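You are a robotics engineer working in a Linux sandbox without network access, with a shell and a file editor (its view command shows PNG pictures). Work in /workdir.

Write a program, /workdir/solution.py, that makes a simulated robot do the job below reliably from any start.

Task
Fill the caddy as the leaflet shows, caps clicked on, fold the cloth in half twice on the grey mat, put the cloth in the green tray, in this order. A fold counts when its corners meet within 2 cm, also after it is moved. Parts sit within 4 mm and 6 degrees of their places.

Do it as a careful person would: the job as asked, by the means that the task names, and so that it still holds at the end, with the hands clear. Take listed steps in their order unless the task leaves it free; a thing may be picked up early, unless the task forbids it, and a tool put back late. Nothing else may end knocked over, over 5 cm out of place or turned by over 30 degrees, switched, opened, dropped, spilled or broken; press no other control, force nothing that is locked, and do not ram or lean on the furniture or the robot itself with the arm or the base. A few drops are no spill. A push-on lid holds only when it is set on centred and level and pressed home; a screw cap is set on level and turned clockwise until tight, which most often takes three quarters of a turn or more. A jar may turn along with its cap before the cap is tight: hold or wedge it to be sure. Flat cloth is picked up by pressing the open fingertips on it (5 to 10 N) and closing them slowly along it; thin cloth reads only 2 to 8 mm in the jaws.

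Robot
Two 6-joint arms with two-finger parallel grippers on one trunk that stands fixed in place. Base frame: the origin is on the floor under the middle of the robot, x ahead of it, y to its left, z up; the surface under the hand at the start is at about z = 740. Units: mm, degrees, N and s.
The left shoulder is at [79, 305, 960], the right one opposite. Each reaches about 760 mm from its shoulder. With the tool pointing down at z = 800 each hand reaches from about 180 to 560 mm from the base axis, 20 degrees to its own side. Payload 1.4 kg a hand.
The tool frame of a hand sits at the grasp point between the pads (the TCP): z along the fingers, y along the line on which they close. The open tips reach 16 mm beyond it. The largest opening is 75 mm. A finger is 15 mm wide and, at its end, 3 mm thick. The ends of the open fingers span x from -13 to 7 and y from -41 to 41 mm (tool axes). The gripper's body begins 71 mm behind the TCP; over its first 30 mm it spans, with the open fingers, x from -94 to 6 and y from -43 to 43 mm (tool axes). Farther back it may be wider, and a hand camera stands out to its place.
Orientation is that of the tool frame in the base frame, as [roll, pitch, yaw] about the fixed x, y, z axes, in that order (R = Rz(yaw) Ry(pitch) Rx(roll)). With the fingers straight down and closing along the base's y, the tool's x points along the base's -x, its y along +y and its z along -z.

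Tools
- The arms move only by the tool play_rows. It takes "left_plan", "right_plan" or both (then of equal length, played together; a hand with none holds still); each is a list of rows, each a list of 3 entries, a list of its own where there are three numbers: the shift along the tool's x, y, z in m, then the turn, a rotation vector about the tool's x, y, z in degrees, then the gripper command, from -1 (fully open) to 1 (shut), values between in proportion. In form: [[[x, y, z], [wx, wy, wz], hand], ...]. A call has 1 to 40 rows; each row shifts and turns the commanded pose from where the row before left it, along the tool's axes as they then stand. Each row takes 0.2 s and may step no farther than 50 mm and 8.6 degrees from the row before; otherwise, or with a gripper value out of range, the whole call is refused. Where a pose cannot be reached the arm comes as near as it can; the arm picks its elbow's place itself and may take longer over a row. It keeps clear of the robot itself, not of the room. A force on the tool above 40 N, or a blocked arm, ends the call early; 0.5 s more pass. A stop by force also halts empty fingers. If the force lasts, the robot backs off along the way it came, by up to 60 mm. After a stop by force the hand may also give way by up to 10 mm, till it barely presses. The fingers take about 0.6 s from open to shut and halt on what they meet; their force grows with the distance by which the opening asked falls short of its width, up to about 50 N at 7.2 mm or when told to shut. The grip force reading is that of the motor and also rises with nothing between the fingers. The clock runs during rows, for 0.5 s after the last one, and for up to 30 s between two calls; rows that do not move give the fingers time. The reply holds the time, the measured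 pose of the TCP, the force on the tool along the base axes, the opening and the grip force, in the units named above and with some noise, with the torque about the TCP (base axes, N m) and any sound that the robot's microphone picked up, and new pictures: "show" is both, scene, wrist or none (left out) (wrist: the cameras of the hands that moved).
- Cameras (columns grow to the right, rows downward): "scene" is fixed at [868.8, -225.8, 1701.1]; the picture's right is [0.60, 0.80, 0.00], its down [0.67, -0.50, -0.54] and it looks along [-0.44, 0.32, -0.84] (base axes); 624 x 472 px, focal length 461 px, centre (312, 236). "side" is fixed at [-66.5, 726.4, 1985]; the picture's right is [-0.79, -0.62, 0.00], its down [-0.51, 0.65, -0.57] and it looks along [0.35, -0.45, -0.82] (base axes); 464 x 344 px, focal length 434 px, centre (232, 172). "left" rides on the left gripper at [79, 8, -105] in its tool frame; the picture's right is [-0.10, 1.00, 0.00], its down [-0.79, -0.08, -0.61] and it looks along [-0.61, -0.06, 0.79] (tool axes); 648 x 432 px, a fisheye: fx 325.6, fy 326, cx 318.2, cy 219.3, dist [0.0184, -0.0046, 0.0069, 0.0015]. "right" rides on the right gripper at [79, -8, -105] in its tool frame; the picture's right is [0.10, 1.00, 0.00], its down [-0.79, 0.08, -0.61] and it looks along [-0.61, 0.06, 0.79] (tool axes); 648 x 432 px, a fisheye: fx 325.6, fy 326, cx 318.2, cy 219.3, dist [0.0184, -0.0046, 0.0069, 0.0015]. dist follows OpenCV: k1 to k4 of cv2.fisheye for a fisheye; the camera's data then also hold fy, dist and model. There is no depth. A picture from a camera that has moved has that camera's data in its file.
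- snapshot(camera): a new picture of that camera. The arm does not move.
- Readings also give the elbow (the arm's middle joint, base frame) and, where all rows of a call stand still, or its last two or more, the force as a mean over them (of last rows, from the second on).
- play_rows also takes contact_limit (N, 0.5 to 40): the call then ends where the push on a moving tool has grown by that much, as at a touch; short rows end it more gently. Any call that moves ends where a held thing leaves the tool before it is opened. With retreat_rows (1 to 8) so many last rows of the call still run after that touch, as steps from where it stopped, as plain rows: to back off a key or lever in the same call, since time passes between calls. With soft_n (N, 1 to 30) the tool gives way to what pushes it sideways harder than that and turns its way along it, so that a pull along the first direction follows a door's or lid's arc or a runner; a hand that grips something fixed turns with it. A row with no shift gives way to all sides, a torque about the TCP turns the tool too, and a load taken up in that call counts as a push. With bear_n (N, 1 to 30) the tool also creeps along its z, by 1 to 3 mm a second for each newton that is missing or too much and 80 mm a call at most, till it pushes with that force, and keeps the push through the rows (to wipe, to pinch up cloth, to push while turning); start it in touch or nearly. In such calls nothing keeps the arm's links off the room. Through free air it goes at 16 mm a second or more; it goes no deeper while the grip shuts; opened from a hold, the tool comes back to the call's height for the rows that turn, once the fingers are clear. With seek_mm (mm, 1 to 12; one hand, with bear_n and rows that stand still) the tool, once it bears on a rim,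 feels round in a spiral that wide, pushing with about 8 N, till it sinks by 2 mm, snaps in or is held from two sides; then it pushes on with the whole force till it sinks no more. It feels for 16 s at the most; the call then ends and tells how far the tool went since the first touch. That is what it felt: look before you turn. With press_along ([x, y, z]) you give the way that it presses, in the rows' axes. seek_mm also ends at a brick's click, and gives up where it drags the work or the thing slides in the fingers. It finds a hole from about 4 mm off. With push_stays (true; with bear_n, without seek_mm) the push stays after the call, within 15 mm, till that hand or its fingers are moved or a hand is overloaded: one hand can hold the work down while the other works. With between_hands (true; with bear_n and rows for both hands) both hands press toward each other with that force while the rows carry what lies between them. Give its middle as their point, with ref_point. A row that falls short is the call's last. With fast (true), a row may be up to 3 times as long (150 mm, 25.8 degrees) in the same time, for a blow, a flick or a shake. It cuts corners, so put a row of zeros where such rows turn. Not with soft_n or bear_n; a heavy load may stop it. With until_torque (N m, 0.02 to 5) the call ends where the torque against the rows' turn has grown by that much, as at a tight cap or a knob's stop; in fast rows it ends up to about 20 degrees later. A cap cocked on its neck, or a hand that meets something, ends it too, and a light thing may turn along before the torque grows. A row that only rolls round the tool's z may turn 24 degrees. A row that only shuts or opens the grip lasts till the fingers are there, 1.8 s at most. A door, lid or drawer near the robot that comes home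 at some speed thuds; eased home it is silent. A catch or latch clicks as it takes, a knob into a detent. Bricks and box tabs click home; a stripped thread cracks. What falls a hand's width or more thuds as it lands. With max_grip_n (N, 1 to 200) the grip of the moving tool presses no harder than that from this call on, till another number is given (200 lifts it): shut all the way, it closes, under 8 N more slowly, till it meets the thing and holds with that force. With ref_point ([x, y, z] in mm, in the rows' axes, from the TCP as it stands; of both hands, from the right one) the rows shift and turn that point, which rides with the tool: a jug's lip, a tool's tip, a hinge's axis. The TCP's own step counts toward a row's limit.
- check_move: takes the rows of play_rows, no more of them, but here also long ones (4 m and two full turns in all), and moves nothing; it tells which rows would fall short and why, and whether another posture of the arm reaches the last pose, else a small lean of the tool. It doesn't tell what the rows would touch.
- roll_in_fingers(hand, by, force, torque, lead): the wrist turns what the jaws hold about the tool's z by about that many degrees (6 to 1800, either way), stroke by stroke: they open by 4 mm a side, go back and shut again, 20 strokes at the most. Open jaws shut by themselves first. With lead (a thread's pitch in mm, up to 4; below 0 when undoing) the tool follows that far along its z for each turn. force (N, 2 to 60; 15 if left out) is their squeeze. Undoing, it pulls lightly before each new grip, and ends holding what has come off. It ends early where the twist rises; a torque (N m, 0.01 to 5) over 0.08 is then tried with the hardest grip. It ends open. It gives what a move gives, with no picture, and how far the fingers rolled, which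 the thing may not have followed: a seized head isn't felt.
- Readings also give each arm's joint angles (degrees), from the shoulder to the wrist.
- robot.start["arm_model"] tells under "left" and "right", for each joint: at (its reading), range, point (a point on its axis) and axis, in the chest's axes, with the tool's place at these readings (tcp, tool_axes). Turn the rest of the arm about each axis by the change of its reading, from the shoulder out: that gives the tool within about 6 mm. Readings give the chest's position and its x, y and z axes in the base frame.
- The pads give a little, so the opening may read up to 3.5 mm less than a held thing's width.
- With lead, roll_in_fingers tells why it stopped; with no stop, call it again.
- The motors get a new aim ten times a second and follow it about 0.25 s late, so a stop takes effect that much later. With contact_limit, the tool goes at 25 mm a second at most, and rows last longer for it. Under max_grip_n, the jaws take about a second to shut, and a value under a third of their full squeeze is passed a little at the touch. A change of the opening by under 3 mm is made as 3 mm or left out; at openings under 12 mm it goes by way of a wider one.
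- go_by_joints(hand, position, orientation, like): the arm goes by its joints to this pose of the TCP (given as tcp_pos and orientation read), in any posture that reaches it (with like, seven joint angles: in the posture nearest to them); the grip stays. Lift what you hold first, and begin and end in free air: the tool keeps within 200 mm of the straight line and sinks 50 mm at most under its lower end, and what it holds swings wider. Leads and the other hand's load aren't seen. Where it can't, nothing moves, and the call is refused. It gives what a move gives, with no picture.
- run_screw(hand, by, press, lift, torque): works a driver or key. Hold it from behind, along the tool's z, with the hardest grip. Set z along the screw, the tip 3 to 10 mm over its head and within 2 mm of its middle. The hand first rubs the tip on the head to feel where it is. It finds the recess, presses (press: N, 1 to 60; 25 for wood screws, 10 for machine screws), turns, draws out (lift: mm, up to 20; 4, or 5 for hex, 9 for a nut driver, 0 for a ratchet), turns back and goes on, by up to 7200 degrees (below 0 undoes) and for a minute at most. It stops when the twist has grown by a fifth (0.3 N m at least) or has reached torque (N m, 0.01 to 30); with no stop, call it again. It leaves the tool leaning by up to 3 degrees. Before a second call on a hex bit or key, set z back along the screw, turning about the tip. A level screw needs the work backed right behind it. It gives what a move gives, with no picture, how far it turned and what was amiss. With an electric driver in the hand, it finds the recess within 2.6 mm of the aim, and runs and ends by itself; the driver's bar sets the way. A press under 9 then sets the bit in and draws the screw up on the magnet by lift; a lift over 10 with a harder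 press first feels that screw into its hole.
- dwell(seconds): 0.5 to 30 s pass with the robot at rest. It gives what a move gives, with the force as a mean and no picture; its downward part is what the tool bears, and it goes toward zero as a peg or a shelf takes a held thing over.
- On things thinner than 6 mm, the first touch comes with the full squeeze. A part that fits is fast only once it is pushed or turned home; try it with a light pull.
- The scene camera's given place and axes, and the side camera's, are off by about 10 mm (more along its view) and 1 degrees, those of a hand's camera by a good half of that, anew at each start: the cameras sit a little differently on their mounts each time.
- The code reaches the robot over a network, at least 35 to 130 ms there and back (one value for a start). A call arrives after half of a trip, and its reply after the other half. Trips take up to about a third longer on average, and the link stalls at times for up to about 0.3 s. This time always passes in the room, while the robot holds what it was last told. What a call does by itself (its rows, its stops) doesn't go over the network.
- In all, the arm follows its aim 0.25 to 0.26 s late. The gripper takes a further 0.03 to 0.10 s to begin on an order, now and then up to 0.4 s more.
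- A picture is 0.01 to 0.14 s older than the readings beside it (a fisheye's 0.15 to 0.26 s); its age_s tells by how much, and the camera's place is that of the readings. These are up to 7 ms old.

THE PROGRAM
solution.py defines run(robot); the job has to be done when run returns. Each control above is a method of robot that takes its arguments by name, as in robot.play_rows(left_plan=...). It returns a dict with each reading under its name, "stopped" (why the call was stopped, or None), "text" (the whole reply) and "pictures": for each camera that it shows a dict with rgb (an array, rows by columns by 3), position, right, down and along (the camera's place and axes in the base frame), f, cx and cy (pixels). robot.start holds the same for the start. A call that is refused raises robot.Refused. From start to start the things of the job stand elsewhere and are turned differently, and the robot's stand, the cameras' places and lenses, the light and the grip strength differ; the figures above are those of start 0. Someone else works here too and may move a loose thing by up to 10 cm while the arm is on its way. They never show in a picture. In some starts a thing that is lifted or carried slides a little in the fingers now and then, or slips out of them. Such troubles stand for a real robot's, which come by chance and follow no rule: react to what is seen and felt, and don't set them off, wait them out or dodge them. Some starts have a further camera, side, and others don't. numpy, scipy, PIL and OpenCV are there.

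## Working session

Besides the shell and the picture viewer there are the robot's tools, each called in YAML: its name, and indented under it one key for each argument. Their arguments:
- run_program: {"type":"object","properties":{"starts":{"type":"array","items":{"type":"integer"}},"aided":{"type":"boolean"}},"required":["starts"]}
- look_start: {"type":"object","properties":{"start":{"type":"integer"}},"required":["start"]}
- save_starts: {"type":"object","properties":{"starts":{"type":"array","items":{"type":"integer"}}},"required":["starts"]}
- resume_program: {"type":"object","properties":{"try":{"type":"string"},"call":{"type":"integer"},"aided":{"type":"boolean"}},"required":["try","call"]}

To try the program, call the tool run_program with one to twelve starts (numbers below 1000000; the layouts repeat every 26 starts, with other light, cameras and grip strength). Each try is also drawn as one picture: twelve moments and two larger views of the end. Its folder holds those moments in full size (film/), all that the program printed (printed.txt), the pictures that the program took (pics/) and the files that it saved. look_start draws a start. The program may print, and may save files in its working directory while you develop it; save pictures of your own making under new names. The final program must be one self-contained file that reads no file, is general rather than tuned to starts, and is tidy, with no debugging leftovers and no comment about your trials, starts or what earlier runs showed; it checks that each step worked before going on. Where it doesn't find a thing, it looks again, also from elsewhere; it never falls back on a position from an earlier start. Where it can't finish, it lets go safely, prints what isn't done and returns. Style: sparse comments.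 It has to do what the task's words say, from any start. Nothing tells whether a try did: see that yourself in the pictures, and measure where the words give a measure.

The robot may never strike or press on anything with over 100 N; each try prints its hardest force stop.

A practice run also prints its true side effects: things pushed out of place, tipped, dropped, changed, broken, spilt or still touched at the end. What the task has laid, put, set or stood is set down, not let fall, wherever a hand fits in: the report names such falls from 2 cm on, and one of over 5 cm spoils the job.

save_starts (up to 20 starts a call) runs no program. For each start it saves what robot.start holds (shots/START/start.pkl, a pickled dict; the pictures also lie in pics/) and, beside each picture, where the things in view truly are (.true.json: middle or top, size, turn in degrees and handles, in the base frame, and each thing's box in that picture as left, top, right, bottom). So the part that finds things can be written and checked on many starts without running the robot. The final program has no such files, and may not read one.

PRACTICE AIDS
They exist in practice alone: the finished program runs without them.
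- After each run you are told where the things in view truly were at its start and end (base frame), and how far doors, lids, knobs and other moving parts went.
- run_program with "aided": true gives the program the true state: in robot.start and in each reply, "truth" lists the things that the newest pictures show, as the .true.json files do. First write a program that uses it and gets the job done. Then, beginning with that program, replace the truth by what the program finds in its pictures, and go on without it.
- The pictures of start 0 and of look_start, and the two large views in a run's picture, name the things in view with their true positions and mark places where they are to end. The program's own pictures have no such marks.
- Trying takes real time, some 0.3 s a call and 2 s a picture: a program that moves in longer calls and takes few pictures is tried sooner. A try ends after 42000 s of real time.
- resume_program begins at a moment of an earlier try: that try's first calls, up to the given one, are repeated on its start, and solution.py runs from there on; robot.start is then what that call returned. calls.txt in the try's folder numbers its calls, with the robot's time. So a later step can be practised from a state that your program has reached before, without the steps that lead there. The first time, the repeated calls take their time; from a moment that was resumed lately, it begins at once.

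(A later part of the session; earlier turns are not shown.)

```bash
cd /workdir && cat src/g_motion.py | head -90; python3 layouts.py | cut -c1-110 | head -28
```

```text
PARK = {'left': np.array([10., -28., 98., 85., 0., 0.]), 'right': np.array([-25., -28., 98., 85., 0., 0.])}
EFFORT = np.array([1.5, 1.5, 1., .7, .7, .4])
ROBOT = [box(-100, 170, -430, 430, 785, 860), rod(860, 1800, 50)] + [rod(-100, 40, 62).at(Pose(p)) for p in SHOULDER.values()]


def jaw(width):
    return float(np.clip(1 - 2 * width / OPEN, -1, 1))


def resample(values, times):
    return np.stack([np.interp(times, np.arange(len(values)), column) for column in np.transpose(values)], -1)


class Motion:
    """Moves the arms among the obstacles."""

    def __init__(self, robot):
        self.robot = robot
        self.left, self.right = self.arms = [Arm(side, robot.start) for side in ('left', 'right')]
        self.fixtures, self.things = [], []
        self.chance = np.random.default_rng(1)
        self.snaps = 0

    def other(self, arm):
        return self.right if arm is self.left else self.left

    def scenery(self, skip=()):
        return [solid for thing in self.things if thing not in skip and all(thing is not arm.held for arm in self.arms)
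                for solid in thing.solids()]

    def obstacles(self, arm, skip=()):
        return self.fixtures + [solid.at(arm.base) for solid in ROBOT] + self.scenery(skip)

    def play(self, orders, grips=None, **options):
        """Sends each arm its motor orders, cut into rows that the robot accepts."""
        if not all(np.isfinite(o).all() for o in orders.values()):
            raise Stuck('a pose is out of reach')
        sizes = [np.maximum(norm(shift) / 42, norm(swing) / 7.5) for shift, swing in (arm.steps(o) for arm, o in orders.items())]
        times = np.concatenate([k + np.arange(1, n + 1) / n for k, n in enumerate(np.max(sizes, 0).astype(int) + 1)])
        rows = {arm: resample(np.c_[np.r_[[arm.order], o], np.r_[arm.grip, [arm.grip] * len(o) if grips is None else grips]], times)
                for arm, o in orders.items()}
        for part in np.array_split(np.arange(len(times)), (len(times) + 39) // 40):
            plans = {arm.side + '_plan': arm.rows(r[part, :6], r[part, 6]) for arm, r in rows.items()}
            try:
                reply = self.robot.play_rows(**plans, **options)
            except self.robot.Refused as refusal:
                raise Stuck(str(refusal))
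            self.snaps += any(line.startswith('heard') and ('snap' in line or 'click' in line) for line in reply['text'].splitlines())
            for arm, r in rows.items():
                arm.order, arm.grip = r[part[-1], :6], r[part[-1], 6]
                arm.read(reply)
            if reply['stopped'] or 'fell short' in reply['text'] or 'out of reach' in reply['text']:
                for arm in rows:
                    arm.order = arm.q.copy()
                raise (Slipped if 'held thing' in reply['text'] else Halted)(reply['stopped'] or 'a pose was out of reach')
        return reply

    def follow(self, paths, free=True):
        """Takes the arms along paths of joint angles; in free air, what they miss corrects the next orders."""
        self.play({arm: arm.orders(path) for arm, path in paths.items()})
        for arm, path in paths.items():
            if free:
                arm.order = arm.order + .4 * np.clip(arm.q - path[-1], -1.5, 1.5)

    def glide(self, arm, goal, step=20., free=True):
        path = arm.line(goal, step)
        if slack(path).min() < -1:
            raise Stuck('a straight move is out of reach')
        self.follow({arm: path}, free)

    def nudge(self, arm, shift, point=(0., 0., 0.), rows=1, free=True):
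        """Shifts a point of the tool a little, by the three strong joints, which move more finely than the wrist."""
        change = np.linalg.solve(arm.levers(point)[:, :3], shift)
        moved = np.r_[np.abs(change) > .025, [False] * 3]
        path = arm.q + np.outer(np.arange(1, rows + 1) / rows, np.r_[change, 0, 0, 0] * moved)
        self.play({arm: np.where(moved, arm.orders(path), arm.order)})
        if free:
            arm.order = arm.order + .5 * moved * np.clip(arm.q - path[-1], -1, 1)

    def settle(self, arm, target, point=(0., 0., 0.), within=.7, tries=4):
        for _ in range(tries):
            miss = target - (arm.tool() * Pose(point)).p
            if norm(miss * [1, 1, .5]) < within:
                break
            self.nudge(arm, miss, point, int(norm(miss) / 10) + 1)

    def grip(self, arms, width, rows=3, **options):
        return self.play({arm: [arm.order] * rows for arm in arms}, [jaw(width)] * rows, **options)

    def bearing_on(self, arm, force, point):
0 484,45 | 598,318,62 | 590,507,161 | 312,299 | 473,379,96 | 448,322,25 | 458,271,-10 | 359,366,-173 | 445,37 
1 584,-255 | 689,77,-174 | 657,225,-103 | 375,-120 | 454,25,161 | 392,-14,-91 | 631,-65,-139 | 362,231,118 | 6
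2 484,-5 | 621,293,115 | 516,470,110 | 448,219 | 411,278,159 | 315,304,10 | 389,217,65 | 287,60,-91 | 471,-35 
3 484,-5 | 557,248,-171 | 669,444,115 | 512,400 | 531,483,92 | 363,272,-70 | 464,522,-166 | 273,469,80 | 473,-
4 484,45 | 601,348,131 | 580,525,60 | 388,284 | 320,331,-85 | 431,357,-128 | 476,251,85 | 487,554,136 | 511,55
5 434,-105 | 531,163,-99 | 517,336,-20 | 419,202 | 343,101,99 | 231,158,-84 | 426,338,-93 | 353,176,-27 | 416,
6 434,-5 | 545,317,88 | 494,482,7 | 415,212 | 208,421,-66 | 341,232,-174 | 415,297,-3 | 333,305,-129 | 410,6 |
7 484,-55 | 600,240,-34 | 492,425,103 | 419,254 | 304,213,-160 | 267,444,-97 | 596,382,16 | 416,181,-50 | 500,
8 484,45 | 509,365,-87 | 637,502,-116 | 415,343 | 613,318,94 | 420,271,-88 | 431,579,-26 | 342,284,-119 | 509,
9 484,-5 | 582,322,65 | 562,470,-5 | 333,272 | 276,460,119 | 436,239,45 | 266,327,-142 | 263,205,-49 | 459,-14
10 484,-5 | 579,254,-179 | 529,449,-17 | 423,208 | 666,360,-51 | 280,279,-36 | 370,283,-145 | 334,205,-9 | 518
11 484,-5 | 539,300,-90 | 629,298,-92 | 408,210 | 654,428,-149 | 272,336,53 | 321,265,180 | 325,205,-41 | 458,
12 534,95 | 571,362,-6 | 563,501,-7 | 325,233 | 327,352,163 | 429,307,-158 | 325,452,-124 | 723,469,-174 | 534
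13 484,45 | 539,350,-90 | 590,506,178 | 324,269 | 297,352,-135 | 408,255,131 | 680,458,-103 | 641,355,-53 | 47
14 484,-55 | 522,297,-86 | 652,215,-85 | 535,440 | 367,246,-37 | 290,194,41 | 377,160,153 | 428,218,-153 | 520
15 484,-55 | 584,212,44 | 639,396,-171 | 513,364 | 440,250,77 | 390,174,-156 | 291,245,103 | 272,350,65 | 450,
16 434,-105 | 461,209,-90 | 592,278,123 | 276,198 | 455,365,0 | 239,141,23 | 629,163,-41 | 311,132,-89 | 464,-
17 484,-55 | 545,237,-96 | 605,419,142 | 338,228 | 270,293,165 | 417,198,142 | 645,216,117 | 354,155,98 | 521,
18 584,-5 | 691,256,2 | 718,420,51 | 516,222 | 392,222,-145 | 440,222,-79 | 358,466,-42 | 533,302,-52 | 584,-5
19 484,-5 | 594,340,20 | 714,474,-168 | 455,248 | 329,261,-118 | 257,318,-71 | 521,462,68 | 276,413,-89 | 507,
20 434,-55 | 478,255,-85 | 468,405,8 | 364,215 | 289,151,169 | 383,150,16 | 564,329,-90 | 579,263,-129 | 396,-
21 484,-55 | 605,261,-141 | 635,418,-29 | 365,224 | 474,282,130 | 299,168,-164 | 459,169,7 | 377,165,116 | 524
22 534,-105 | 589,200,-90 | 595,369,-155 | 480,180 | 350,95,29 | 322,309,0 | 674,239,13 | 475,123,-176 | 582,-
23 484,-105 | 540,184,-91 | 633,368,-149 | 518,320 | 306,106,169 | 408,153,133 | 688,108,177 | 425,99,-174 | 4
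24 434,-105 | 494,211,-103 | 544,371,-23 | 612,156 | 314,115,28 | 235,128,-21 | 294,151,-113 | 276,432,-65 | 4
25 484,-55 | 531,236,-93 | 633,394,-176 | 641,237 | 423,211,-44 | 662,304,117 | 472,390,93 | 269,402,58 | 486,
{'name': 'grey mat', 'top': [484.0, -55.0, 742.0], 'size': [380.0, 380.0], 'yaw': -90.0} {'name': 'tray', 'top
```

```bash
cd /workdir && cat > dev/tw.py <<'E'
def _tow(b):
    arm, (corner, edges) = b.right, b.stack
    out = unit(sum(edges)); b.shot('x'); corner = level(b.corners()[2]); arm.facing = -1
    tell = lambda tag: b.tell(tag, None, b.look(arm))
    home = b.tray.pose.p; excess = norm((home - SHOULDER['right'])[:2]) - 510
    if excess > 75: b.find(b.tray); b.shift_tray(home + [-excess, np.clip(b.on_mat(0, -325)[1] - home[1], -15, 15), 0])
    way, _ = b.draping(); log('tray', b.tray.pose.p - corner, bearing(way))
    tool = b.posture(arm, level(corner - K('d', 6) * out), np.cross(UP, out), -1, [0], K('pitch', 8), 40, [40 * UP], (0, -8, 8, -16, 16))
    b.hover(arm, tool, K('w', 44)); tell('stack')
    b.straddle(arm, tool); tell('gripped')
    b.carry({arm: b.trailing(level(b.tip(arm)), out, [(0, 20), (0, 45)])}, 8); tell('lifted')
    spot = level(b.tray.pose.p + K('corner', 112) * way, TABLE + 4); n = norm(spot - corner); h = K('high', 75)
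    b.carry({arm: b.trailing(spot, unit(spot - corner), [(n - 20, h), (n - 120, h)])}, 12); tell('over'); b.shot('over')
    b.carry({arm: b.trailing(spot, way, [(90, h - 15), (30, 35), (0, 7)])}, 12)
    b.turned = rot(2, bearing(way) - bearing(out)); tell('down')
    for _ in range(2):
        with suppress(Slipped): b.grip([arm], 28, 4)
    spot = level(b.tip(arm), TABLE + 4)
    b.carry({arm: b.trailing(spot, way, [(0, 22), (0, 57)])}); tell('freed')
    for back in K('pats', (12,)): b.pat(arm, spot - back * way + 3 * UP); tell('patted')
Folder.tow = _tow
E
cat > tw.sh <<'E'
#!/bin/bash
for d in runs/$1_start*; do echo $d; grep -E "^(VARIANT|stack|gripped|lifted|over|down|freed|patted|combed|STUCK|Trace|tray|\.)|pinch|Error" $d/out.txt | tail -${2:-12} | sed -E 's/ +/ /g; s/, /,/g; s/\| /|/g; s/ [0-9]+ c3 [^|]*\|/ /; s/.steps.: \[[^]]*\],?//; s/SPREAD /S/; s/ 7[45]\.[0-9]//'; done
E
chmod +x tw.sh; S="steps=['fold_once','fold_again','tow']"; ./var.sh 126_start4 "[dict($S,d=3),dict($S,d=7),dict($S,d=11)]" dbg cdbg tw cgo
```

```text
(no output)
```

resume_program:
  try: "126_start4"
  call: 130
  aided: true

```text
start 4: the program ran to its end; ended at 381 s after 49 calls; force stops 0; side effects: none; picture: runs/142_start4/film.png
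truly, at the start (base frame, mm): marker caddy middle [601.0, 348.0, 763.0], turned 131.0 degrees; black marker middle [373.0, 447.0, 755.0], turned -90.0 degrees; blue marker middle [373.0, 535.0, 755.0], turned -90.0 degrees; red marker middle [373.0, 405.0, 755.0], turned -90.0 degrees; green marker middle [373.0, 491.0, 755.0], turned -90.0 degrees; board eraser middle [580.0, 525.0, 755.0], turned 60.0 degrees; board spray bottle middle [388.0, 284.0, 798.0], turned -156.0 degrees; black marker cap middle [320.0, 331.0, 750.0], turned -85.0 degrees; blue marker cap middle [431.0, 357.0, 750.0], turned -128.0 degrees; red marker cap middle [476.0, 251.0, 751.0], turned 85.0 degrees; green marker cap middle [487.0, 554.0, 750.0], turned 136.0 degrees; cloth middle [511.0, 55.0, 744.0], its own corners [[341.0, 189.0, 743.0], [376.0, -115.0, 743.0], [681.0, -74.0, 743.0], [648.0, 213.0, 743.0]], 99% lying open; grey mat top [484.0, 45.0, 742.0], turned -90.0 degrees; tray top [662.0, -274.0, 744.0], turned -88.0 degrees
truly, at the end (base frame, mm): marker caddy middle [601.0, 348.0, 763.0], turned 131.0 degrees; black marker middle [373.0, 447.0, 755.0], turned -90.0 degrees; blue marker middle [373.0, 535.0, 755.0], turned -90.0 degrees; red marker middle [373.0, 405.0, 755.0], turned -90.0 degrees; green marker middle [373.0, 491.0, 755.0], turned -90.0 degrees; board eraser middle [580.0, 525.0, 755.0], turned 60.0 degrees; board spray bottle middle [575.0, 406.0, 804.0], turned -99.0 degrees; black marker cap middle [320.0, 331.0, 750.0], turned -85.0 degrees; blue marker cap middle [431.0, 357.0, 750.0], turned -128.0 degrees; red marker cap middle [476.0, 251.0, 751.0], turned 85.0 degrees; green marker cap middle [487.0, 554.0, 750.0], turned 136.0 degrees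; cloth middle [546.0, -232.0, 769.0], its own corners [[641.0, -237.0, 750.0], [635.0, -246.0, 752.0], [629.0, -250.0, 747.0], [619.0, -234.0, 771.0]], 18% lying open; grey mat top [484.0, 45.0, 742.0], turned -90.0 degrees; tray top [553.0, -284.0, 744.0], turned -89.0 degrees
calls 179 real 157
```

resume_program:
  try: "126_start4"
  call: 130
  aided: true

```text
start 4: the program ran to its end; ended at 393 s after 54 calls; force stops 0; side effects: none; picture: runs/143_start4/film.png
truly, at the start (base frame, mm): marker caddy middle [601.0, 348.0, 763.0], turned 131.0 degrees; black marker middle [373.0, 447.0, 755.0], turned -90.0 degrees; blue marker middle [373.0, 535.0, 755.0], turned -90.0 degrees; red marker middle [373.0, 405.0, 755.0], turned -90.0 degrees; green marker middle [373.0, 491.0, 755.0], turned -90.0 degrees; board eraser middle [580.0, 525.0, 755.0], turned 60.0 degrees; board spray bottle middle [388.0, 284.0, 798.0], turned -156.0 degrees; black marker cap middle [320.0, 331.0, 750.0], turned -85.0 degrees; blue marker cap middle [431.0, 357.0, 750.0], turned -128.0 degrees; red marker cap middle [476.0, 251.0, 751.0], turned 85.0 degrees; green marker cap middle [487.0, 554.0, 750.0], turned 136.0 degrees; cloth middle [511.0, 55.0, 744.0], its own corners [[341.0, 189.0, 743.0], [376.0, -115.0, 743.0], [681.0, -74.0, 743.0], [648.0, 213.0, 743.0]], 99% lying open; grey mat top [484.0, 45.0, 742.0], turned -90.0 degrees; tray top [662.0, -274.0, 744.0], turned -88.0 degrees
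truly, at the end (base frame, mm): marker caddy middle [601.0, 348.0, 763.0], turned 131.0 degrees; black marker middle [373.0, 447.0, 755.0], turned -90.0 degrees; blue marker middle [373.0, 535.0, 755.0], turned -90.0 degrees; red marker middle [373.0, 405.0, 755.0], turned -90.0 degrees; green marker middle [373.0, 491.0, 755.0], turned -90.0 degrees; board eraser middle [580.0, 525.0, 755.0], turned 60.0 degrees; board spray bottle middle [575.0, 406.0, 804.0], turned -99.0 degrees; black marker cap middle [320.0, 331.0, 750.0], turned -85.0 degrees; blue marker cap middle [431.0, 357.0, 750.0], turned -128.0 degrees; red marker cap middle [476.0, 251.0, 751.0], turned 85.0 degrees; green marker cap middle [487.0, 554.0, 750.0], turned 136.0 degrees; cloth middle [576.0, -283.0, 749.0], its own corners [[641.0, -367.0, 748.0], [636.0, -367.0, 746.0], [627.0, -367.0, 745.0], [631.0, -350.0, 753.0]], 26% lying open; grey mat top [484.0, 45.0, 742.0], turned -90.0 degrees; tray top [557.0, -284.0, 744.0], turned -89.0 degrees
calls 184 real 175
```

resume_program:
  try: "126_start4"
  call: 130
  aided: true

```text
start 4: the program ran to its end; ended at 396 s after 52 calls; force stops 0; side effects: none; picture: runs/144_start4/film.png
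truly, at the start (base frame, mm): marker caddy middle [601.0, 348.0, 763.0], turned 131.0 degrees; black marker middle [373.0, 447.0, 755.0], turned -90.0 degrees; blue marker middle [373.0, 535.0, 755.0], turned -90.0 degrees; red marker middle [373.0, 405.0, 755.0], turned -90.0 degrees; green marker middle [373.0, 491.0, 755.0], turned -90.0 degrees; board eraser middle [580.0, 525.0, 755.0], turned 60.0 degrees; board spray bottle middle [388.0, 284.0, 798.0], turned -156.0 degrees; black marker cap middle [320.0, 331.0, 750.0], turned -85.0 degrees; blue marker cap middle [431.0, 357.0, 750.0], turned -128.0 degrees; red marker cap middle [476.0, 251.0, 751.0], turned 85.0 degrees; green marker cap middle [487.0, 554.0, 750.0], turned 136.0 degrees; cloth middle [511.0, 55.0, 744.0], its own corners [[341.0, 189.0, 743.0], [376.0, -115.0, 743.0], [681.0, -74.0, 743.0], [648.0, 213.0, 743.0]], 99% lying open; grey mat top [484.0, 45.0, 742.0], turned -90.0 degrees; tray top [662.0, -274.0, 744.0], turned -88.0 degrees
truly, at the end (base frame, mm): marker caddy middle [601.0, 348.0, 763.0], turned 131.0 degrees; black marker middle [373.0, 447.0, 755.0], turned -90.0 degrees; blue marker middle [373.0, 535.0, 755.0], turned -90.0 degrees; red marker middle [373.0, 405.0, 755.0], turned -90.0 degrees; green marker middle [373.0, 491.0, 755.0], turned -90.0 degrees; board eraser middle [580.0, 525.0, 755.0], turned 60.0 degrees; board spray bottle middle [575.0, 406.0, 804.0], turned -99.0 degrees; black marker cap middle [320.0, 331.0, 750.0], turned -85.0 degrees; blue marker cap middle [431.0, 357.0, 750.0], turned -128.0 degrees; red marker cap middle [476.0, 251.0, 751.0], turned 85.0 degrees; green marker cap middle [487.0, 554.0, 750.0], turned 136.0 degrees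; cloth middle [559.0, -280.0, 759.0], its own corners [[646.0, -375.0, 757.0], [628.0, -381.0, 756.0], [595.0, -192.0, 770.0], [633.0, -343.0, 761.0]], 25% lying open; grey mat top [484.0, 45.0, 742.0], turned -90.0 degrees; tray top [555.0, -285.0, 744.0], turned -89.0 degrees
calls 182 real 203
```

```bash
cd /workdir && ./tw.sh '14[234]'; ./cv.sh 7 '14[234]_start4/[vs]_*[dkrw].*'
```

```text
runs/142_start4
VARIANT {'d': 3}
tray [ 89.7 -178.9 -1.3] 47.18985720221048
stack 5,4,7|2,-1,7|-7,7,10|S14 xy 12 top 22 44.1 
 pinch right tilt 9 z 0.3 -0.4 -> -0.4 inner slid -17.6 opening 1.9
gripped 2,-3,13|1,-1,4|-10,9,29|S32 xy 17 top 30 1.9 
lifted 0,0,14|0,0,4|-15,19,23|S33 xy 24 top 68 1.9 
over -3,2,14|-1,-0,4|-23,15,16|S32 xy 28 top 96 1.9 
down -1,0,14|0,0,5|-13,10,13|S21 xy 16 top 70 1.9 
freed 5,-9,14|-3,-5,10|-2,13,24|S27 xy 23 top 66 27.9 
patted 13,-12,3|4,-6,5|16,10,24|S31 xy 22 top 64 0.0 
runs/143_start4
VARIANT {'d': 7}
tray [ 94.8 -179.2 -0.7] -42.728458800554755
stack 5,4,7|2,-1,7|-7,7,10|S14 xy 12 top 22 44.1 
 pinch right tilt 9 z 0.9 0.4 -> -0.7 inner slid -19.1 opening 2.1
gripped 3,-4,13|2,-3,2|-10,11,31|S34 xy 20 top 31 2.1 
lifted 1,-1,15|2,-2,3|-15,18,25|S34 xy 26 top 69 2.1 
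over -1,1,15|1,-2,4|-14,24,19|S33 xy 30 top 100 2.1 
down -1,1,15|1,-2,5|-16,22,20|S34 xy 29 top 34 1.9 
freed 7,-0,16|5,-1,7|-1,18,17|S25 xy 20 top 28 27.9 
patted 14,-0,3|9,-0,1|5,17,8|S20 xy 20 top 20 0.0 
runs/144_start4
VARIANT {'d': 11}
tray [ 92.2 -180.1 -0.8] -42.791134508554904
stack 5,4,7|2,-1,7|-7,7,10|S14 xy 12 top 22 44.1 
 pinch right tilt 9 z 2.4 1.8 -> 1.4 inner slid -32.9 opening 3.2
gripped 4,-8,9|2,-6,7|-17,17,41|S48 xy 33 top 44 3.2 
lifted 7,-9,12|6,-8,9|-20,18,35|S46 xy 39 top 80 3.2 
over 21,-96,95|19,-95,93|16,-59,96|S137 xy 99 top 97 3.2 
down 45,-177,-1|44,-176,-4|33,-138,3|S183 xy 183 top 55 3.2 
freed 50,-179,-6|37,-185,-13|35,-148,-3|S189 xy 189 top 54 28.1 
patted 45,-184,-13|27,-190,-14|33,-152,-9|S192 xy 192 top 53 0.0 
```

View /workdir/tmp/a.png

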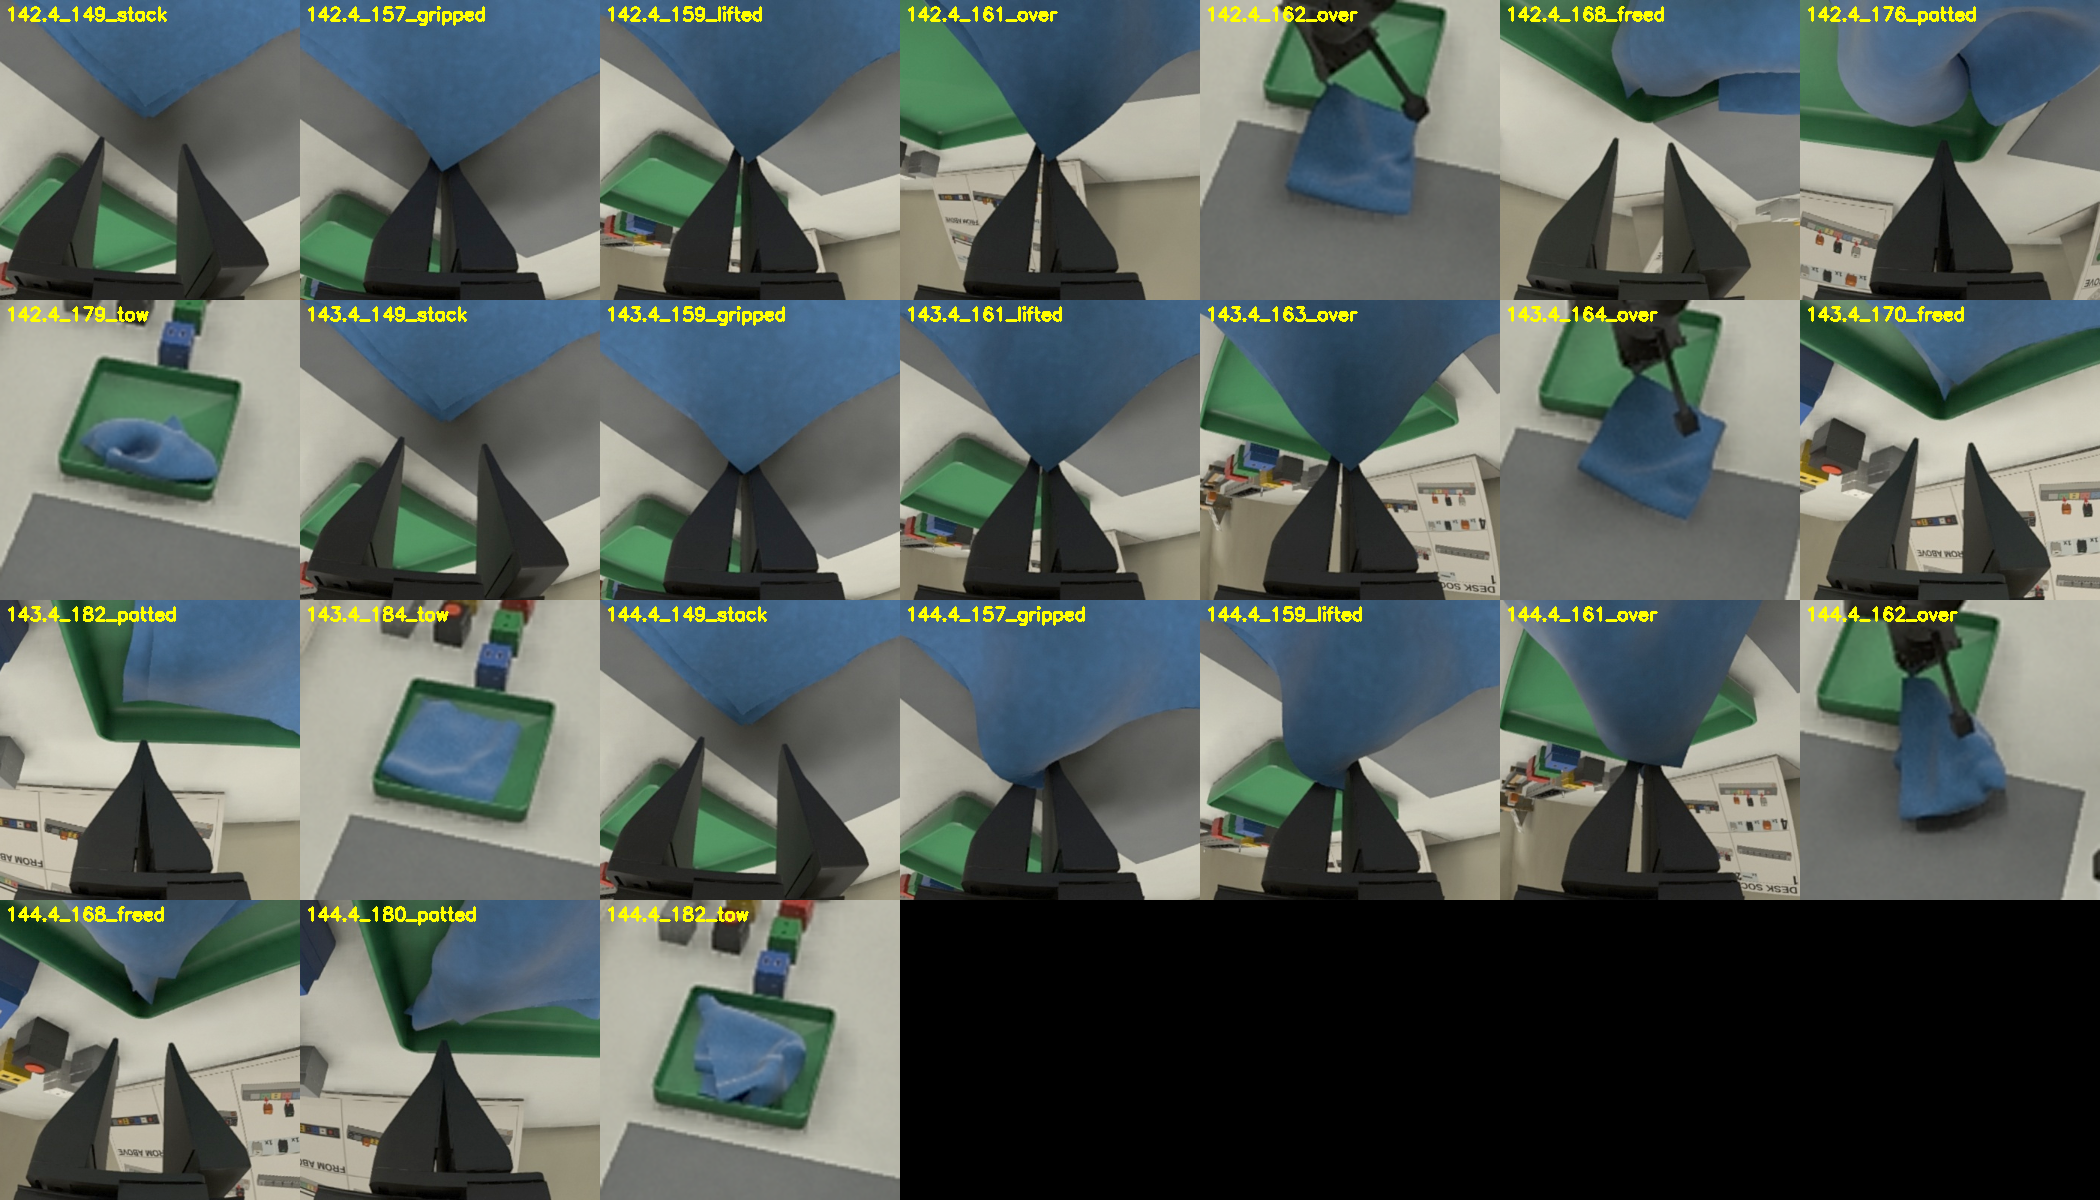

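```bash
cd /workdir; cat reach.sh | cut -c1-200; python3 - <<'E'
import json,glob,numpy as np
for s in range(26):
    T={}
    for f in glob.glob(f'shots/{s}/**/*.true.json',recursive=True):
        d=json.load(open(f)); d=d if isinstance(d,list) else d.get('things',d)
        for t in d: T[t['name']]=t
    m,t=T['grey mat'],T['tray']; print(s,*map(int,m['top'][:2]),int(m['yaw']),'|',*map(int,np.subtract(t['top'],m['top'])[:2]),int(t['yaw']),end=' ;; ')
E
sed -n 90,142p src/g_motion.py
```

```text
rm -f tmp/o_range*; for r in "range(0,13)" "range(13,26)"; do python3 t34.py "{}" "$r" > "tmp/o_$r.txt" 2>&1 & done; wait; cat tmp/o_range* | sed 's/  */ /g; s/\. / /g; s/\.]/]/g; s/tilt//g; s/ gap [0
0 484 45 -90 | 105 -321 -92 ;; 1 584 -255 -90 | 70 -333 -84 ;; 2 484 -5 -90 | 118 -316 -103 ;; 3 484 -5 -90 | 196 -322 -90 ;; 4 484 45 -90 | 178 -319 -88 ;; 5 434 -105 -90 | 191 -295 -85 ;; 6 434 -5 -90 | 71 -331 -95 ;; 7 484 -55 -90 | 49 -307 -83 ;; 8 484 45 -90 | 98 -334 -89 ;; 9 484 -5 -90 | 175 -328 -99 ;; 10 484 -5 -90 | 192 -314 -76 ;; 11 484 -5 -90 | 179 -317 -97 ;; 12 534 95 -90 | 161 -318 -107 ;; 13 484 45 -90 | 104 -300 -91 ;; 14 484 -55 -90 | 231 -343 -92 ;; 15 484 -55 -90 | 157 -331 -89 ;; 16 434 -105 -90 | 209 -296 -77 ;; 17 484 -55 -90 | 65 -327 -86 ;; 18 584 -5 -90 | 175 -334 -96 ;; 19 484 -5 -90 | 163 -317 -82 ;; 20 434 -55 -90 | 158 -325 -102 ;; 21 484 -55 -90 | 224 -317 -86 ;; 22 534 -105 -90 | 75 -338 -91 ;; 23 484 -105 -90 | 111 -311 -98 ;; 24 434 -105 -90 | 210 -319 -105 ;; 25 484 -55 -90 | 128 -310 -86 ;;     def bearing_on(self, arm, force, point):
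        """Motor orders with which a point of the tool pushes with a force on what it touches."""
        give = np.degrees(force @ arm.levers(point)) / STIFFNESS
        arm.lead = np.sign(give)
        return arm.q + give + STICTION * np.tanh(give / .3)

    def look(self, arm):
        reply = self.play({arm: [arm.order]}, show='wrist')
        return View(arm, reply['pictures'][arm.side]['rgb'])

    def route(self, arm, goal, margin=25.):
        """Joint angles to pass on a free way to the goal."""
        solids, load = self.obstacles(arm) + self.other(arm).solids(), arm.load()
        ends = np.array([arm.q, goal])
        tools = arm.tool(ends)
        near = gap(solids, arm.balls(ends, arm.opening, load), margin)
        if near[1] < -8:
            raise Stuck('something is in the way of the arm')

        def clear(q):
            way = norm(arm.tool(q).p[:, None] - tools.p)
            need = np.minimum((near + .2 * way).min(1), margin) - 2
            return (gap(solids, arm.balls(q, arm.opening, load), margin) >= need) & (slack(q) >= min(0, slack(ends).min()))

        nodes = [ends - [0, lift, 0, 0, 0, 0] for lift in (5, 10, 17, 25, 35)]
        nodes += [arm.joints(tools.shifted(way * d)) for d in (30, 70, 130) for way in (UP, -tools.R[..., 2], UP - tools.R[..., 2])]
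        nodes += [np.c_[ends[:, 0], [PARK[arm.side][1:]] * 2]]
        nodes += [ends - [0, 12, 0, 0, 0, 0] + self.chance.normal(0, 12, (2, 6)) / EFFORT for _ in range(20)]
        nodes = np.concatenate(nodes)
        nodes = nodes[slack(nodes) > 0]
        nodes = np.r_[ends, nodes[clear(nodes)]]
        cost, passed = norm((nodes[:, None] - nodes) * EFFORT) + 4, set()
        while True:
            length, before = sparse.csgraph.dijkstra(cost, False, 1, True)
            if np.isinf(length[0]):
                raise Stuck('there is no free way for the arm')
            way = [0]
            while way[-1] != 1:
                way.append(before[way[-1]])
            for a, b in zip(way, way[1:]):
                if (a, b) not in passed and not clear(np.linspace(nodes[a], nodes[b], int(cost[a, b] / 1.5) + 2)).all():
                    cost[a, b] = cost[b, a] = 0
                    break
                passed.add((a, b))
            else:
                return nodes[way[1:]]

    def travel(self, arm, goal):
        if np.abs(goal - arm.q).max() > 1:
            self.follow({arm: arm.sweep(self.route(arm, goal))})

    def park(self, arm):
        self.travel(arm, PARK[arm.side])
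```

```bash
cd /workdir && cat > t41.py <<'E'
import pickle,cv2,numpy as np,json,glob
from mont import mont
ims=[]
for s in range(26):
    st=pickle.load(open(f'shots/{s}/start.pkl','rb'));p=st['pictures']['scene'];T={}
    for f in glob.glob(f'shots/{s}/**/*.true.json',recursive=True):
        d=json.load(open(f)); d=d if isinstance(d,list) else d.get('things',d)
        for t in d: T[t['name']]=t
    m=T['grey mat']['top']
    X,Y=np.meshgrid(np.arange(380,-190,-2.5),np.arange(-150,-600,-2.5),indexing='ij')
    P=np.stack([X+m[0],Y+m[1],X*0+740],-1)-p['position'];z=P@p['along']
    im=cv2.remap(p['rgb'][...,::-1].copy(),np.float32(p['cx']+p['f']*(P@p['right'])/z),np.float32(p['cy']+p['f']*(P@p['down'])/z),1)
    im[::4,int((445-150)/2.5)]=(0,0,255); ims.append(im)
mont(ims,9,'tmp/a.png',1,[str(s) for s in range(26)])
E
python3 t41.py; cat src/h_survey.py | tail -50 | cut -c1-170; cat t34.py | cut -c1-240
```

```text
                except Stuck:
                    calibration.undo()
            else:
                raise Stuck(f'the {arm.side} camera could not be calibrated')
            self.landmarks += list(calibration.landmarks())

    def on_mat(self, x, y, z=0.):
        return self.mat.carry(np.array([[x, y, z]], float))[0]

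    def locate(self, thing, views):
        """Searches the views for a thing; tells whether it was found."""
        x, y, _ = self.mat.p
        grid = Map(x - 300, x + 400, y - 560, y + 60, 4) if thing.shape is TRAY else Map(x - 290, x + 310, y - 150, y + 590, 2)
        contents = [other for other in self.things if thing in (other.base, other.base and other.base.base)]
        best, others = (None, .55), self.scenery([thing] + contents)
        for guess in guesses(thing, views, grid, [marker.colour for marker in self.markers if marker.base]):
            middle = (guess * Pose(thing.shape.middle)).p
            near = sorted((view for view in views if view.sees(middle[None])[0]), key=lambda view: norm(view.pose.p - middle))
            riders = [solid.at(guess * thing.pose.inv()) for other in contents for solid in other.solids()]
            found = fit(thing.shape, guess, near[:6], [10, 10, 3, 1, 1, 10], others=others + riders, about=middle)
            if found[1] > best[1] and gap(others, carry_balls(found[0], thing.shape.balls)) > -6:
                best = found
        if best[0]:
            self.shift(thing, best[0])
            thing.base = None
        return best[0] is not None

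    def shift(self, thing, pose):
        """Moves a thing, with all that sits in it."""
        for other in self.things:
            if other.base is thing:
                self.shift(other, pose * thing.pose.inv() * other.pose)
        thing.pose = pose

    def furnish(self):
        self.mat = self.mat * flat(0, 0, 0, -90 * round(bearing(self.mat.R[:, 0]) / 90))
        self.caddy, self.tray = Thing('caddy', CADDY), Thing('tray', TRAY, 'green')
        self.bottle, self.eraser = Thing('bottle', BOTTLE, 'orange'), Thing('eraser', ERASER, 'yellow')
        self.markers = [Thing(ink + ' marker', MARKER, ink) for ink in INKS]
        self.caps = [Thing(ink + ' cap', CAP, ink) for ink in INKS]
        self.things = [self.caddy, self.tray, self.bottle, self.eraser] + self.markers + self.caps
        points = np.array(self.landmarks)
        points = points[(points[:, 2] > TABLE + 20) & (self.mat.inv().carry(points)[:, 0] > MAT_HALF)]
        self.fixtures = [box(-2000, 2000, -2000, 2000, 0, TABLE), box(-2000, 2000, 760, 2000, -800, 1300).at(self.mat)] + boards(points, self.chance)
        for thing in self.things:
            self.locate(thing, self.views[self.right if thing is self.tray else self.left])
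        for marker in self.markers:
            if marker.pose:
                level = flat(*marker.pose.p[:2], TABLE, bearing(marker.pose.R[:, 2]))
                self.fixtures += [box(start, end, -24, 24, 0, 10).at(level) for start, end in RACK_BARS]
# offline reach test of the cloth stages over layouts (perfect perception, no contact)
import sys, re, numpy as np, off, camlib
src = open('solution.py').read(); G = {'__name__': 'x'}; exec(src, G); globals().update({k: v for k, v in G.items() if k[0] != '_'})
import os; os.makedirs('tmp/mock', exist_ok=True); os.chdir('tmp/mock')
if len(sys.argv) > 1: G['_K'].update(eval(sys.argv[1]))
class Fake(Folder):
    worst = 0; tight = 99
    def play(s, orders, grips=None, **o):
        for a, O in orders.items():
            if not np.isfinite(O).all(): raise Stuck('nan')
            s.worst = max(s.worst, np.degrees(np.arccos(-a.tool(np.array(O)).R[:, 2, 2])).max() if a.tool(O[-1]).p[2] < 800 else 0)
            a.order = np.array(O[-1]); a.q = a.order - STICTION * a.lead
            if grips is not None: a.grip = grips[-1]; a.opening = max(4, (1 - a.grip) * 37.5)
        s.tight = min(s.tight, gap(s.left.solids(), s.right.balls(s.right.q, s.right.opening)))
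    def look(s, a): return None
    def tell(s, *a): pass
    def shot(s, *a): pass
    def fingers(s, *a): pass
    def find(s, t): pass
    def posture(s, arm, spot, way, *a, **k): s.last = (arm.side, spot.round(), round(bearing(way)), a[0]); return Folder.posture(s, arm, spot, way, *a, **k)
    def corners(s): return np.full((4, 3), 999.)
    def near_corners(s): return dict(zip(s.arms, [s.on_mat(max(-160, 285 - s.mat.p[0]), y) for y in (154, -154)] if hasattr(s, 'flipped') else s.Q))
    def left_behind(s, *a): return False
G['cloth_corner'] = lambda v, c, *a: c; G['log'] = lambda *a: print('   ', *a, end='') if 'drape' in a[0] or 'site' in a[0] or 'tray' in a[0] else None
for S in eval(sys.argv[2]) if len(sys.argv) > 2 else range(26):
    b = Fake.__new__(Fake); b.__dict__.update(undump('/workdir/tmp/cal/3.pkl')); T = camlib.truth(S)
    for a in b.arms: a.q = PARK[a.side].copy(); a.order = a.q.copy()
    b.mat = flat(*T['grey mat']['top'][:2], MAT); b.tray = Thing('tray', TRAY, 'green'); b.tray.pose = flat(*T['tray']['top'][:2], TABLE, T['tray']['yaw'])
    b.caddy = Thing('caddy', CADDY); b.caddy.pose = flat(*T['marker caddy']['centre'][:2], TABLE, T['marker caddy']['yaw']); b.things = [b.tray, b.caddy]; b.markers = [Thing(i, MARKER, i) for i in INKS]; b.bottle = Thing('b', BOTTLE); b.era
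    for t in b.markers + [b.bottle, b.eraser]: t.pose = b.seat(t).poses()[0]; b.things.append(t)
    b.fixtures = [box(-2000, 2000, -2000, 2000, 0, TABLE + 22)]; C = np.array(T['cloth']['own_corners'], float); C[:, 2] = MAT; b.Q = np.roll(C, -np.argmax(C[:, 1] - C[:, 0]), 0)
    print(S, end=' ')
    for name in ('fold_once', 'fold_again', 'stow'):
        b.worst, b.tight = 0, 99
        try: getattr(b, name)(); print(name[-4:], 'tilt %.0f gap %.0f' % (b.worst, b.tight), end=' | '); b.park(b.left); b.park(b.right)
        except Stuck as e:
            import traceback; print(name, 'STUCK', e, [f.name for f in traceback.extract_tb(e.__traceback__)][-3:], b.last, end=''); break
    print()
```

View /workdir/tmp/a.png

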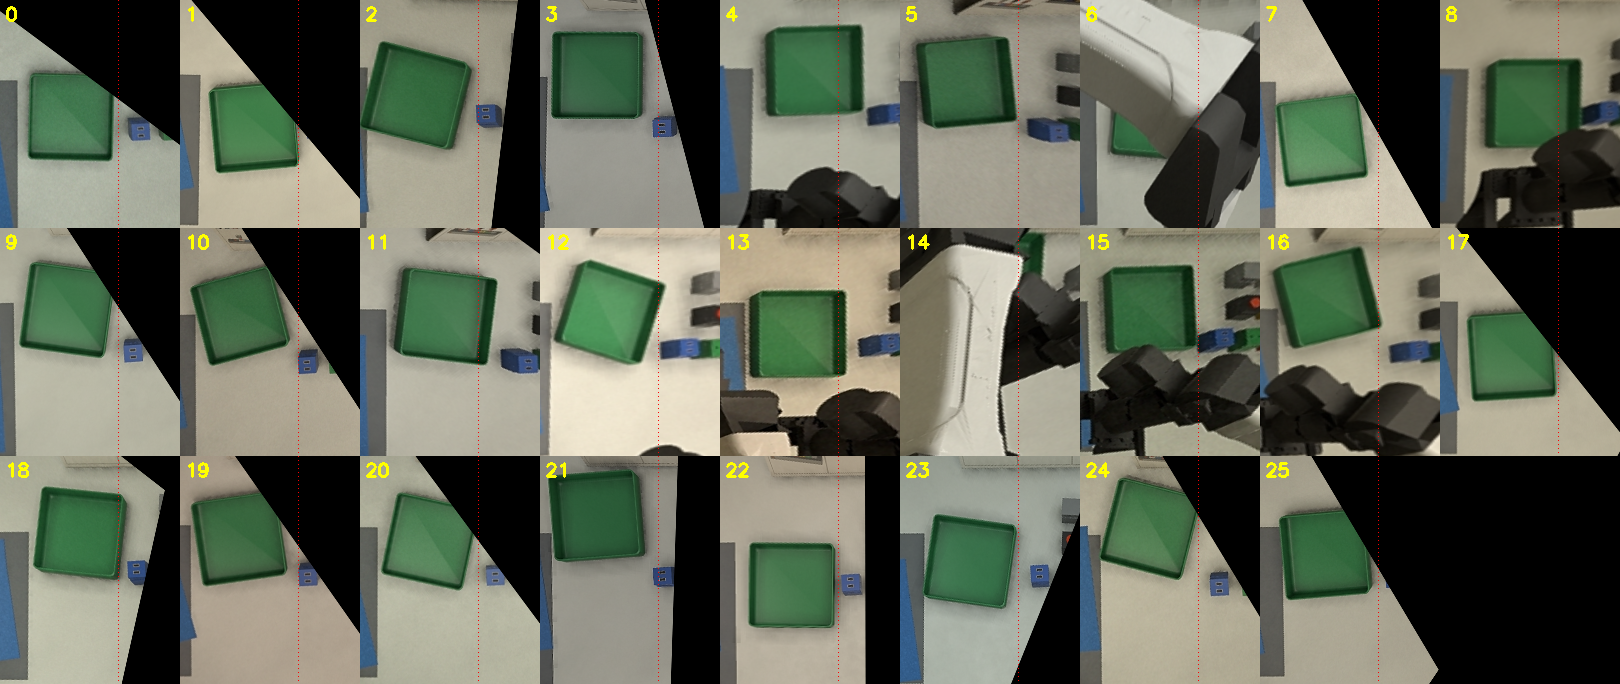

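```bash
cd /workdir && python3 - <<'E'
s=open('src/m_cloth.py').read()
i=s.index('    def shift_tray(')
s=s[:i]+'''    def tray_place(self):
        return flat(*self.tray.pose.p[:2], TABLE, (bearing(self.tray.pose.R[:, 0]) + 45) % 90 - 45)

    def shift_tray(self, goal):
        """The right hand slides the tray by its near wall."""
        arm, wall = self.right, Pose([-99.5, 0, 14])
        for _ in range(4):
            self.park(self.left)
            place = self.tray_place()
            if norm(goal.p - place.p) < 28 and abs(bearing(goal.R[:, 0] @ place.R)) < 13:
                return
            spot, shift = (place * wall).p, (goal * wall).p - (place * wall).p
            tool = self.posture(arm, spot, place.R[:, 0], 1, also=[40 * UP, shift, shift + 40 * UP], twists=(0, 180), width=26, skip=[self.tray])
            self.grip([arm], 26, 4)
            self.travel(arm, arm.joints(tool * Pose(-35 * UP)))
            self.settle(arm, spot - 30 * tool.R[:, 2], TIP, 2)
            self.glide(arm, tool, 10)
            self.grip([arm], 0, 6, max_grip_n=12)
            end = max([goal * place.inv() * tool, tool.shifted(shift)], key=lambda end: min(slack(arm.joints(end)), 2))
            with suppress(Slipped):
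                self.glide(arm, end, 8, False)
            self.tray.pose = (end * tool.inv() * self.tray.pose).shifted(level(self.tip(arm) - spot - shift, 0))
            self.grip([arm], 26, 4)
            self.glide(arm, arm.tool() * Pose(-40 * UP))
            self.find(self.tray)
            log('   tray tilt %.0f' % slant(tool), (self.tray_place().p - goal.p)[:2].round(), '%.0f -> %.0f (%.0f)' % tuple(bearing(p.R[:, 0]) for p in (place, self.tray_place(), goal)))  # dev
        raise Stuck('the tray could not be slid along')

    def dock(self, corner):
        """A place for the tray beside the mat, within reach and with its diagonal toward the pack."""
        y = self.on_mat(0, -322)[1]
        x = min(self.tray.pose.p[0], SHOULDER['right'][0] + np.sqrt(K('dock', 515) ** 2 - (y - SHOULDER['right'][1]) ** 2))
        return flat(x, y, TABLE, np.clip(.4 * (bearing([x, y] - corner[:2]) + 45), -14, 0))

    def trailing(self, spot, way, vias):
        """Poses, so far back and up from a spot, in which the right hand holds the corners along the slope of the pack behind them."""
        return [self.holding(self.right, spot - back * way + up * UP, np.cross(UP, way), pitch=8 + up * K('slope', .25)) for back, up in vias]

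    def nip(self, corner, edges):
        """The right hand takes the very tips of the lower corners between its fingers, which twists them but leaves no crease."""
        arm, out = self.right, unit(sum(edges))
        arm.facing = -1
        grip = lambda spot: self.posture(arm, spot, np.cross(UP, out), -1, [0], 8, 50, [40 * UP], (0, -8, 8, -16, 16))
        for more in (0, 3, 6):
            self.hover(arm, grip(corner), 50)
            view = self.look(arm)
            outmost = cloth_corner([view], corner, *edges, MAT + 3)
            self.tell('stack', [corner] + [outmost] * (outmost is not None), view)  # dev
            if self.straddle(arm, grip(corner - (K('d', 3) + more) * out)):
                self.tell('gripped')  # dev
                self.carry({arm: self.trailing(level(self.tip(arm)), out, [(0, 20), (0, 45)])}, 8)
                self.tell('lifted', None, self.look(arm))  # dev
                return
            self.carry({arm: [arm.tool()] * 4}, 5, 45)
            self.rise(arm)
        raise Stuck('the corners of the pack could not be picked up')

    def tow(self):
        """Draws the pack low over the rim into the tray, so that the upper layers ride along, and lets go."""
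        arm, start, tray = self.right, level(self.tip(self.right), TABLE + 4), self.tray_place()
        way = tray.R @ heading(-45)
        skew = bearing(tray.p + 112 * way - start) - bearing(way)
        spot = level(tray.p + K('corner', 110) * rot(2, skew / 4) @ way, TABLE + 4)
        last, high = rot(2, -skew / 3) @ way, K('high', 75)
        first = spot - 105 * last - start
        log('   drape skew %.0f' % skew, 'tilt %.0f' % slant(self.trailing(spot, way, [(0, 7)])[0]))  # dev
        self.carry({arm: self.trailing(start, unit(first), [(-25, high), (20 - norm(first), high)])
                    + self.trailing(spot, last, [(85, high - 15), (30, 35)]) + self.trailing(spot, way, [(0, K('drop', 7))])}, 12)
        self.turned = rot(2, bearing(way) + skew / 4 + 45)  # dev
        self.tell('down')  # dev
        self.release(arm, 28)
        spot = level(self.tip(arm), TABLE + 4)
        self.carry({arm: self.trailing(spot, way, [(0, 22), (0, 57)])})
        self.tell('freed', None, self.look(arm))  # dev
        for back in K('pats', (24, 10)):
            self.pat(arm, spot - back * way + 3 * UP)
            self.tell('patted', None, self.look(arm))  # dev

    def stow(self):
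        """The right hand draws the tray within reach, tows the pack into it and slides it back."""
        corner, edges = self.stack
        self.find(self.tray)
        home = self.tray_place()
        self.shift_tray(self.dock(corner))
        self.nip(corner, edges)
        self.tow()
        self.shift_tray(home)
'''
open('src/m_cloth.py','w').write(s)
from ed import sub
sub('src/l_pinch.py','''    def hover(self''','''    def release(self, arm, width):
        for _ in range(3):
            with suppress(Slipped):
                return self.grip([arm], width, 4)

    def hover(self''')
sub('t34.py',"    def find(s, t): pass","    def find(s, t): pass\n    def straddle(s, a, t): Folder.straddle(s, a, t); return True")
E
python3 build.py dbg cdbg cgo; bash reach.sh | sed 's/site.*gain[^|]*|//' | cut -c1-170
```

```text
0  [-20 7] left  27 gain  27 drape skew -6  39
1  [-20 7] right  39 gain  27 tray  27 -> -14 (-14)
2  [ 0 22] left  27 gain  33 tray  0-13 -> -11 (-11) drape skew -7  33 tray  0-11 -> -13 (-13)
3  [ 0 -8] left  27 gain  37 tray  6 -> -10 (-10) drape skew -4  33 tray  8-10 -> 0 (0)
4  [0 7] left  27 gain  28 tray  3 -> -11 (-11) drape skew -6  33 tray  4-11 -> 2 (2)
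5  [0 7] right  27 gain  23 tray  0 -> -7 (-7) drape skew -4  36 tray  0-7 -> 5 (5)
6  [ 0 22] left  27 gain  27 drape skew -15  37
7  [-20 22] left  27 gain  37 tray  0 -> -13 (-13) drape skew -9  33 tray  0-13 -> 7 (7)
8  [0 7] left  27 gain  28 drape skew -13  42
9  [ 0 22] left  27 gain  33 tray  3-9 -> -11 (-11) drape skew -7  33 tray  3-11 -> -9 (-9)
10  [0 7] left  27 gain  36 tray  3 -> -11 (-11) drape skew -6  33 tray  8-11 -> 14 (14)
11  [0 7] left  27 gain  36 tray  3-7 -> -11 (-11) drape skew -6  33 tray  4-11 -> -7 (-7)
12  [-20 7] left  27 gain  27 tray  17-17 -> -14 (-14) drape skew -8  33 tray  17-14 -> -17 (-17)
13  [0 7] left  27 gain  28 drape skew -7  36
14  [-20 22] left  27 gain  37 tray  15-2 -> -10 (-10) drape skew -6  36 tray  15-10 -> -2 (-2)
15  [-20 22] left  27 gain  37 tray  0 -> -10 (-10) drape skew -6  36 tray  0-10 -> 1 (1)
16  [20 -8] right  27 gain  23 tray  0 -> -8 (-8) drape skew -4  36 tray  3-8 -> 13 (13)
17  [-20 7] left  27 gain  40 tray  0 -> -11 (-11) drape skew -7  36 tray  0-11 -> 4 (4)
18  [-20 22] left  27 gain  54 tray  24-6 -> -14 (-14) drape skew -16  42 tray  26-14 -> -6 (-6)
19  [ 0 22] left  27 gain  33 tray  0 -> -11 (-11) drape skew -7  33 tray  0-11 -> 8 (8)
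20  [20 22] left  27 gain  36 drape skew 0  39
21  [-20 22] left  27 gain  37 tray  12 -> -10 (-10) drape skew -6  36 tray  15-10 -> 4 (4)
22  [-20 -8] right  27 gain  39 tray  0-1 -> -14 (-14) drape skew -11  36 tray  0-14 -> -1 (-1)
23  [-20 -8] right  27 gain  28 tray  0-8 -> -9 (-9) drape skew -5  36 tray  0-9 -> -8 (-8)
24  [20 -8] right  27 gain  23 tray  3-15 -> -8 (-8) drape skew -4  36 tray  3-8 -> -15 (-15)
25  [-20 -8] left  27 gain  42 tray  0 -> -8 (-8) drape skew -3  36 tray  0-8 -> 4 (4)
```

```bash
cd /workdir && sed -i "s/K('dock', 515)/K('dock', 490)/" src/m_cloth.py && ./var.sh none "[dict(d=1),dict(d=5)]" dbg cdbg cgo && cat tmp/o_range* | grep STUCK | cut -c150-420; python3 t34.py "{}" "[1,4,18]" | cut -c1-400
```

```text
 reach ['holding', 'posture', 'posture'] ('right', array([ 537., -678.,  751.]), 31, -1)
1        site [-20.   7.] rightonce tilt 39 gap 30 | gain tilt 27 gap 30 |        tray tilt 27 [-0.  0.] 6 -> -14 (-14)stow STUCK the cloth is out of reach ['holding', 'posture', 'posture'] ('right', array([ 504., -679.,  751.]), 31, -1)
4        site [0. 7.] leftonce tilt 27 gap 30 | gain tilt 28 gap 30 |        tray tilt 3 [-0. -0.] 2 -> -13 (-13)       drape skew -9 tilt 33       tray tilt 7 [-0.  0.] -13 -> 2 (2)stow tilt 33 gap 30 | 
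18        site [-20.  22.] leftonce tilt 27 gap 30 | gain tilt 54 gap 30 |        tray tilt 24 [-0. -0.] -6 -> -14 (-14)       drape skew -21 tilt 49       tray tilt 26 [-0.  0.] -14 -> -6 (-6)stow tilt 49 gap 30 | 
```

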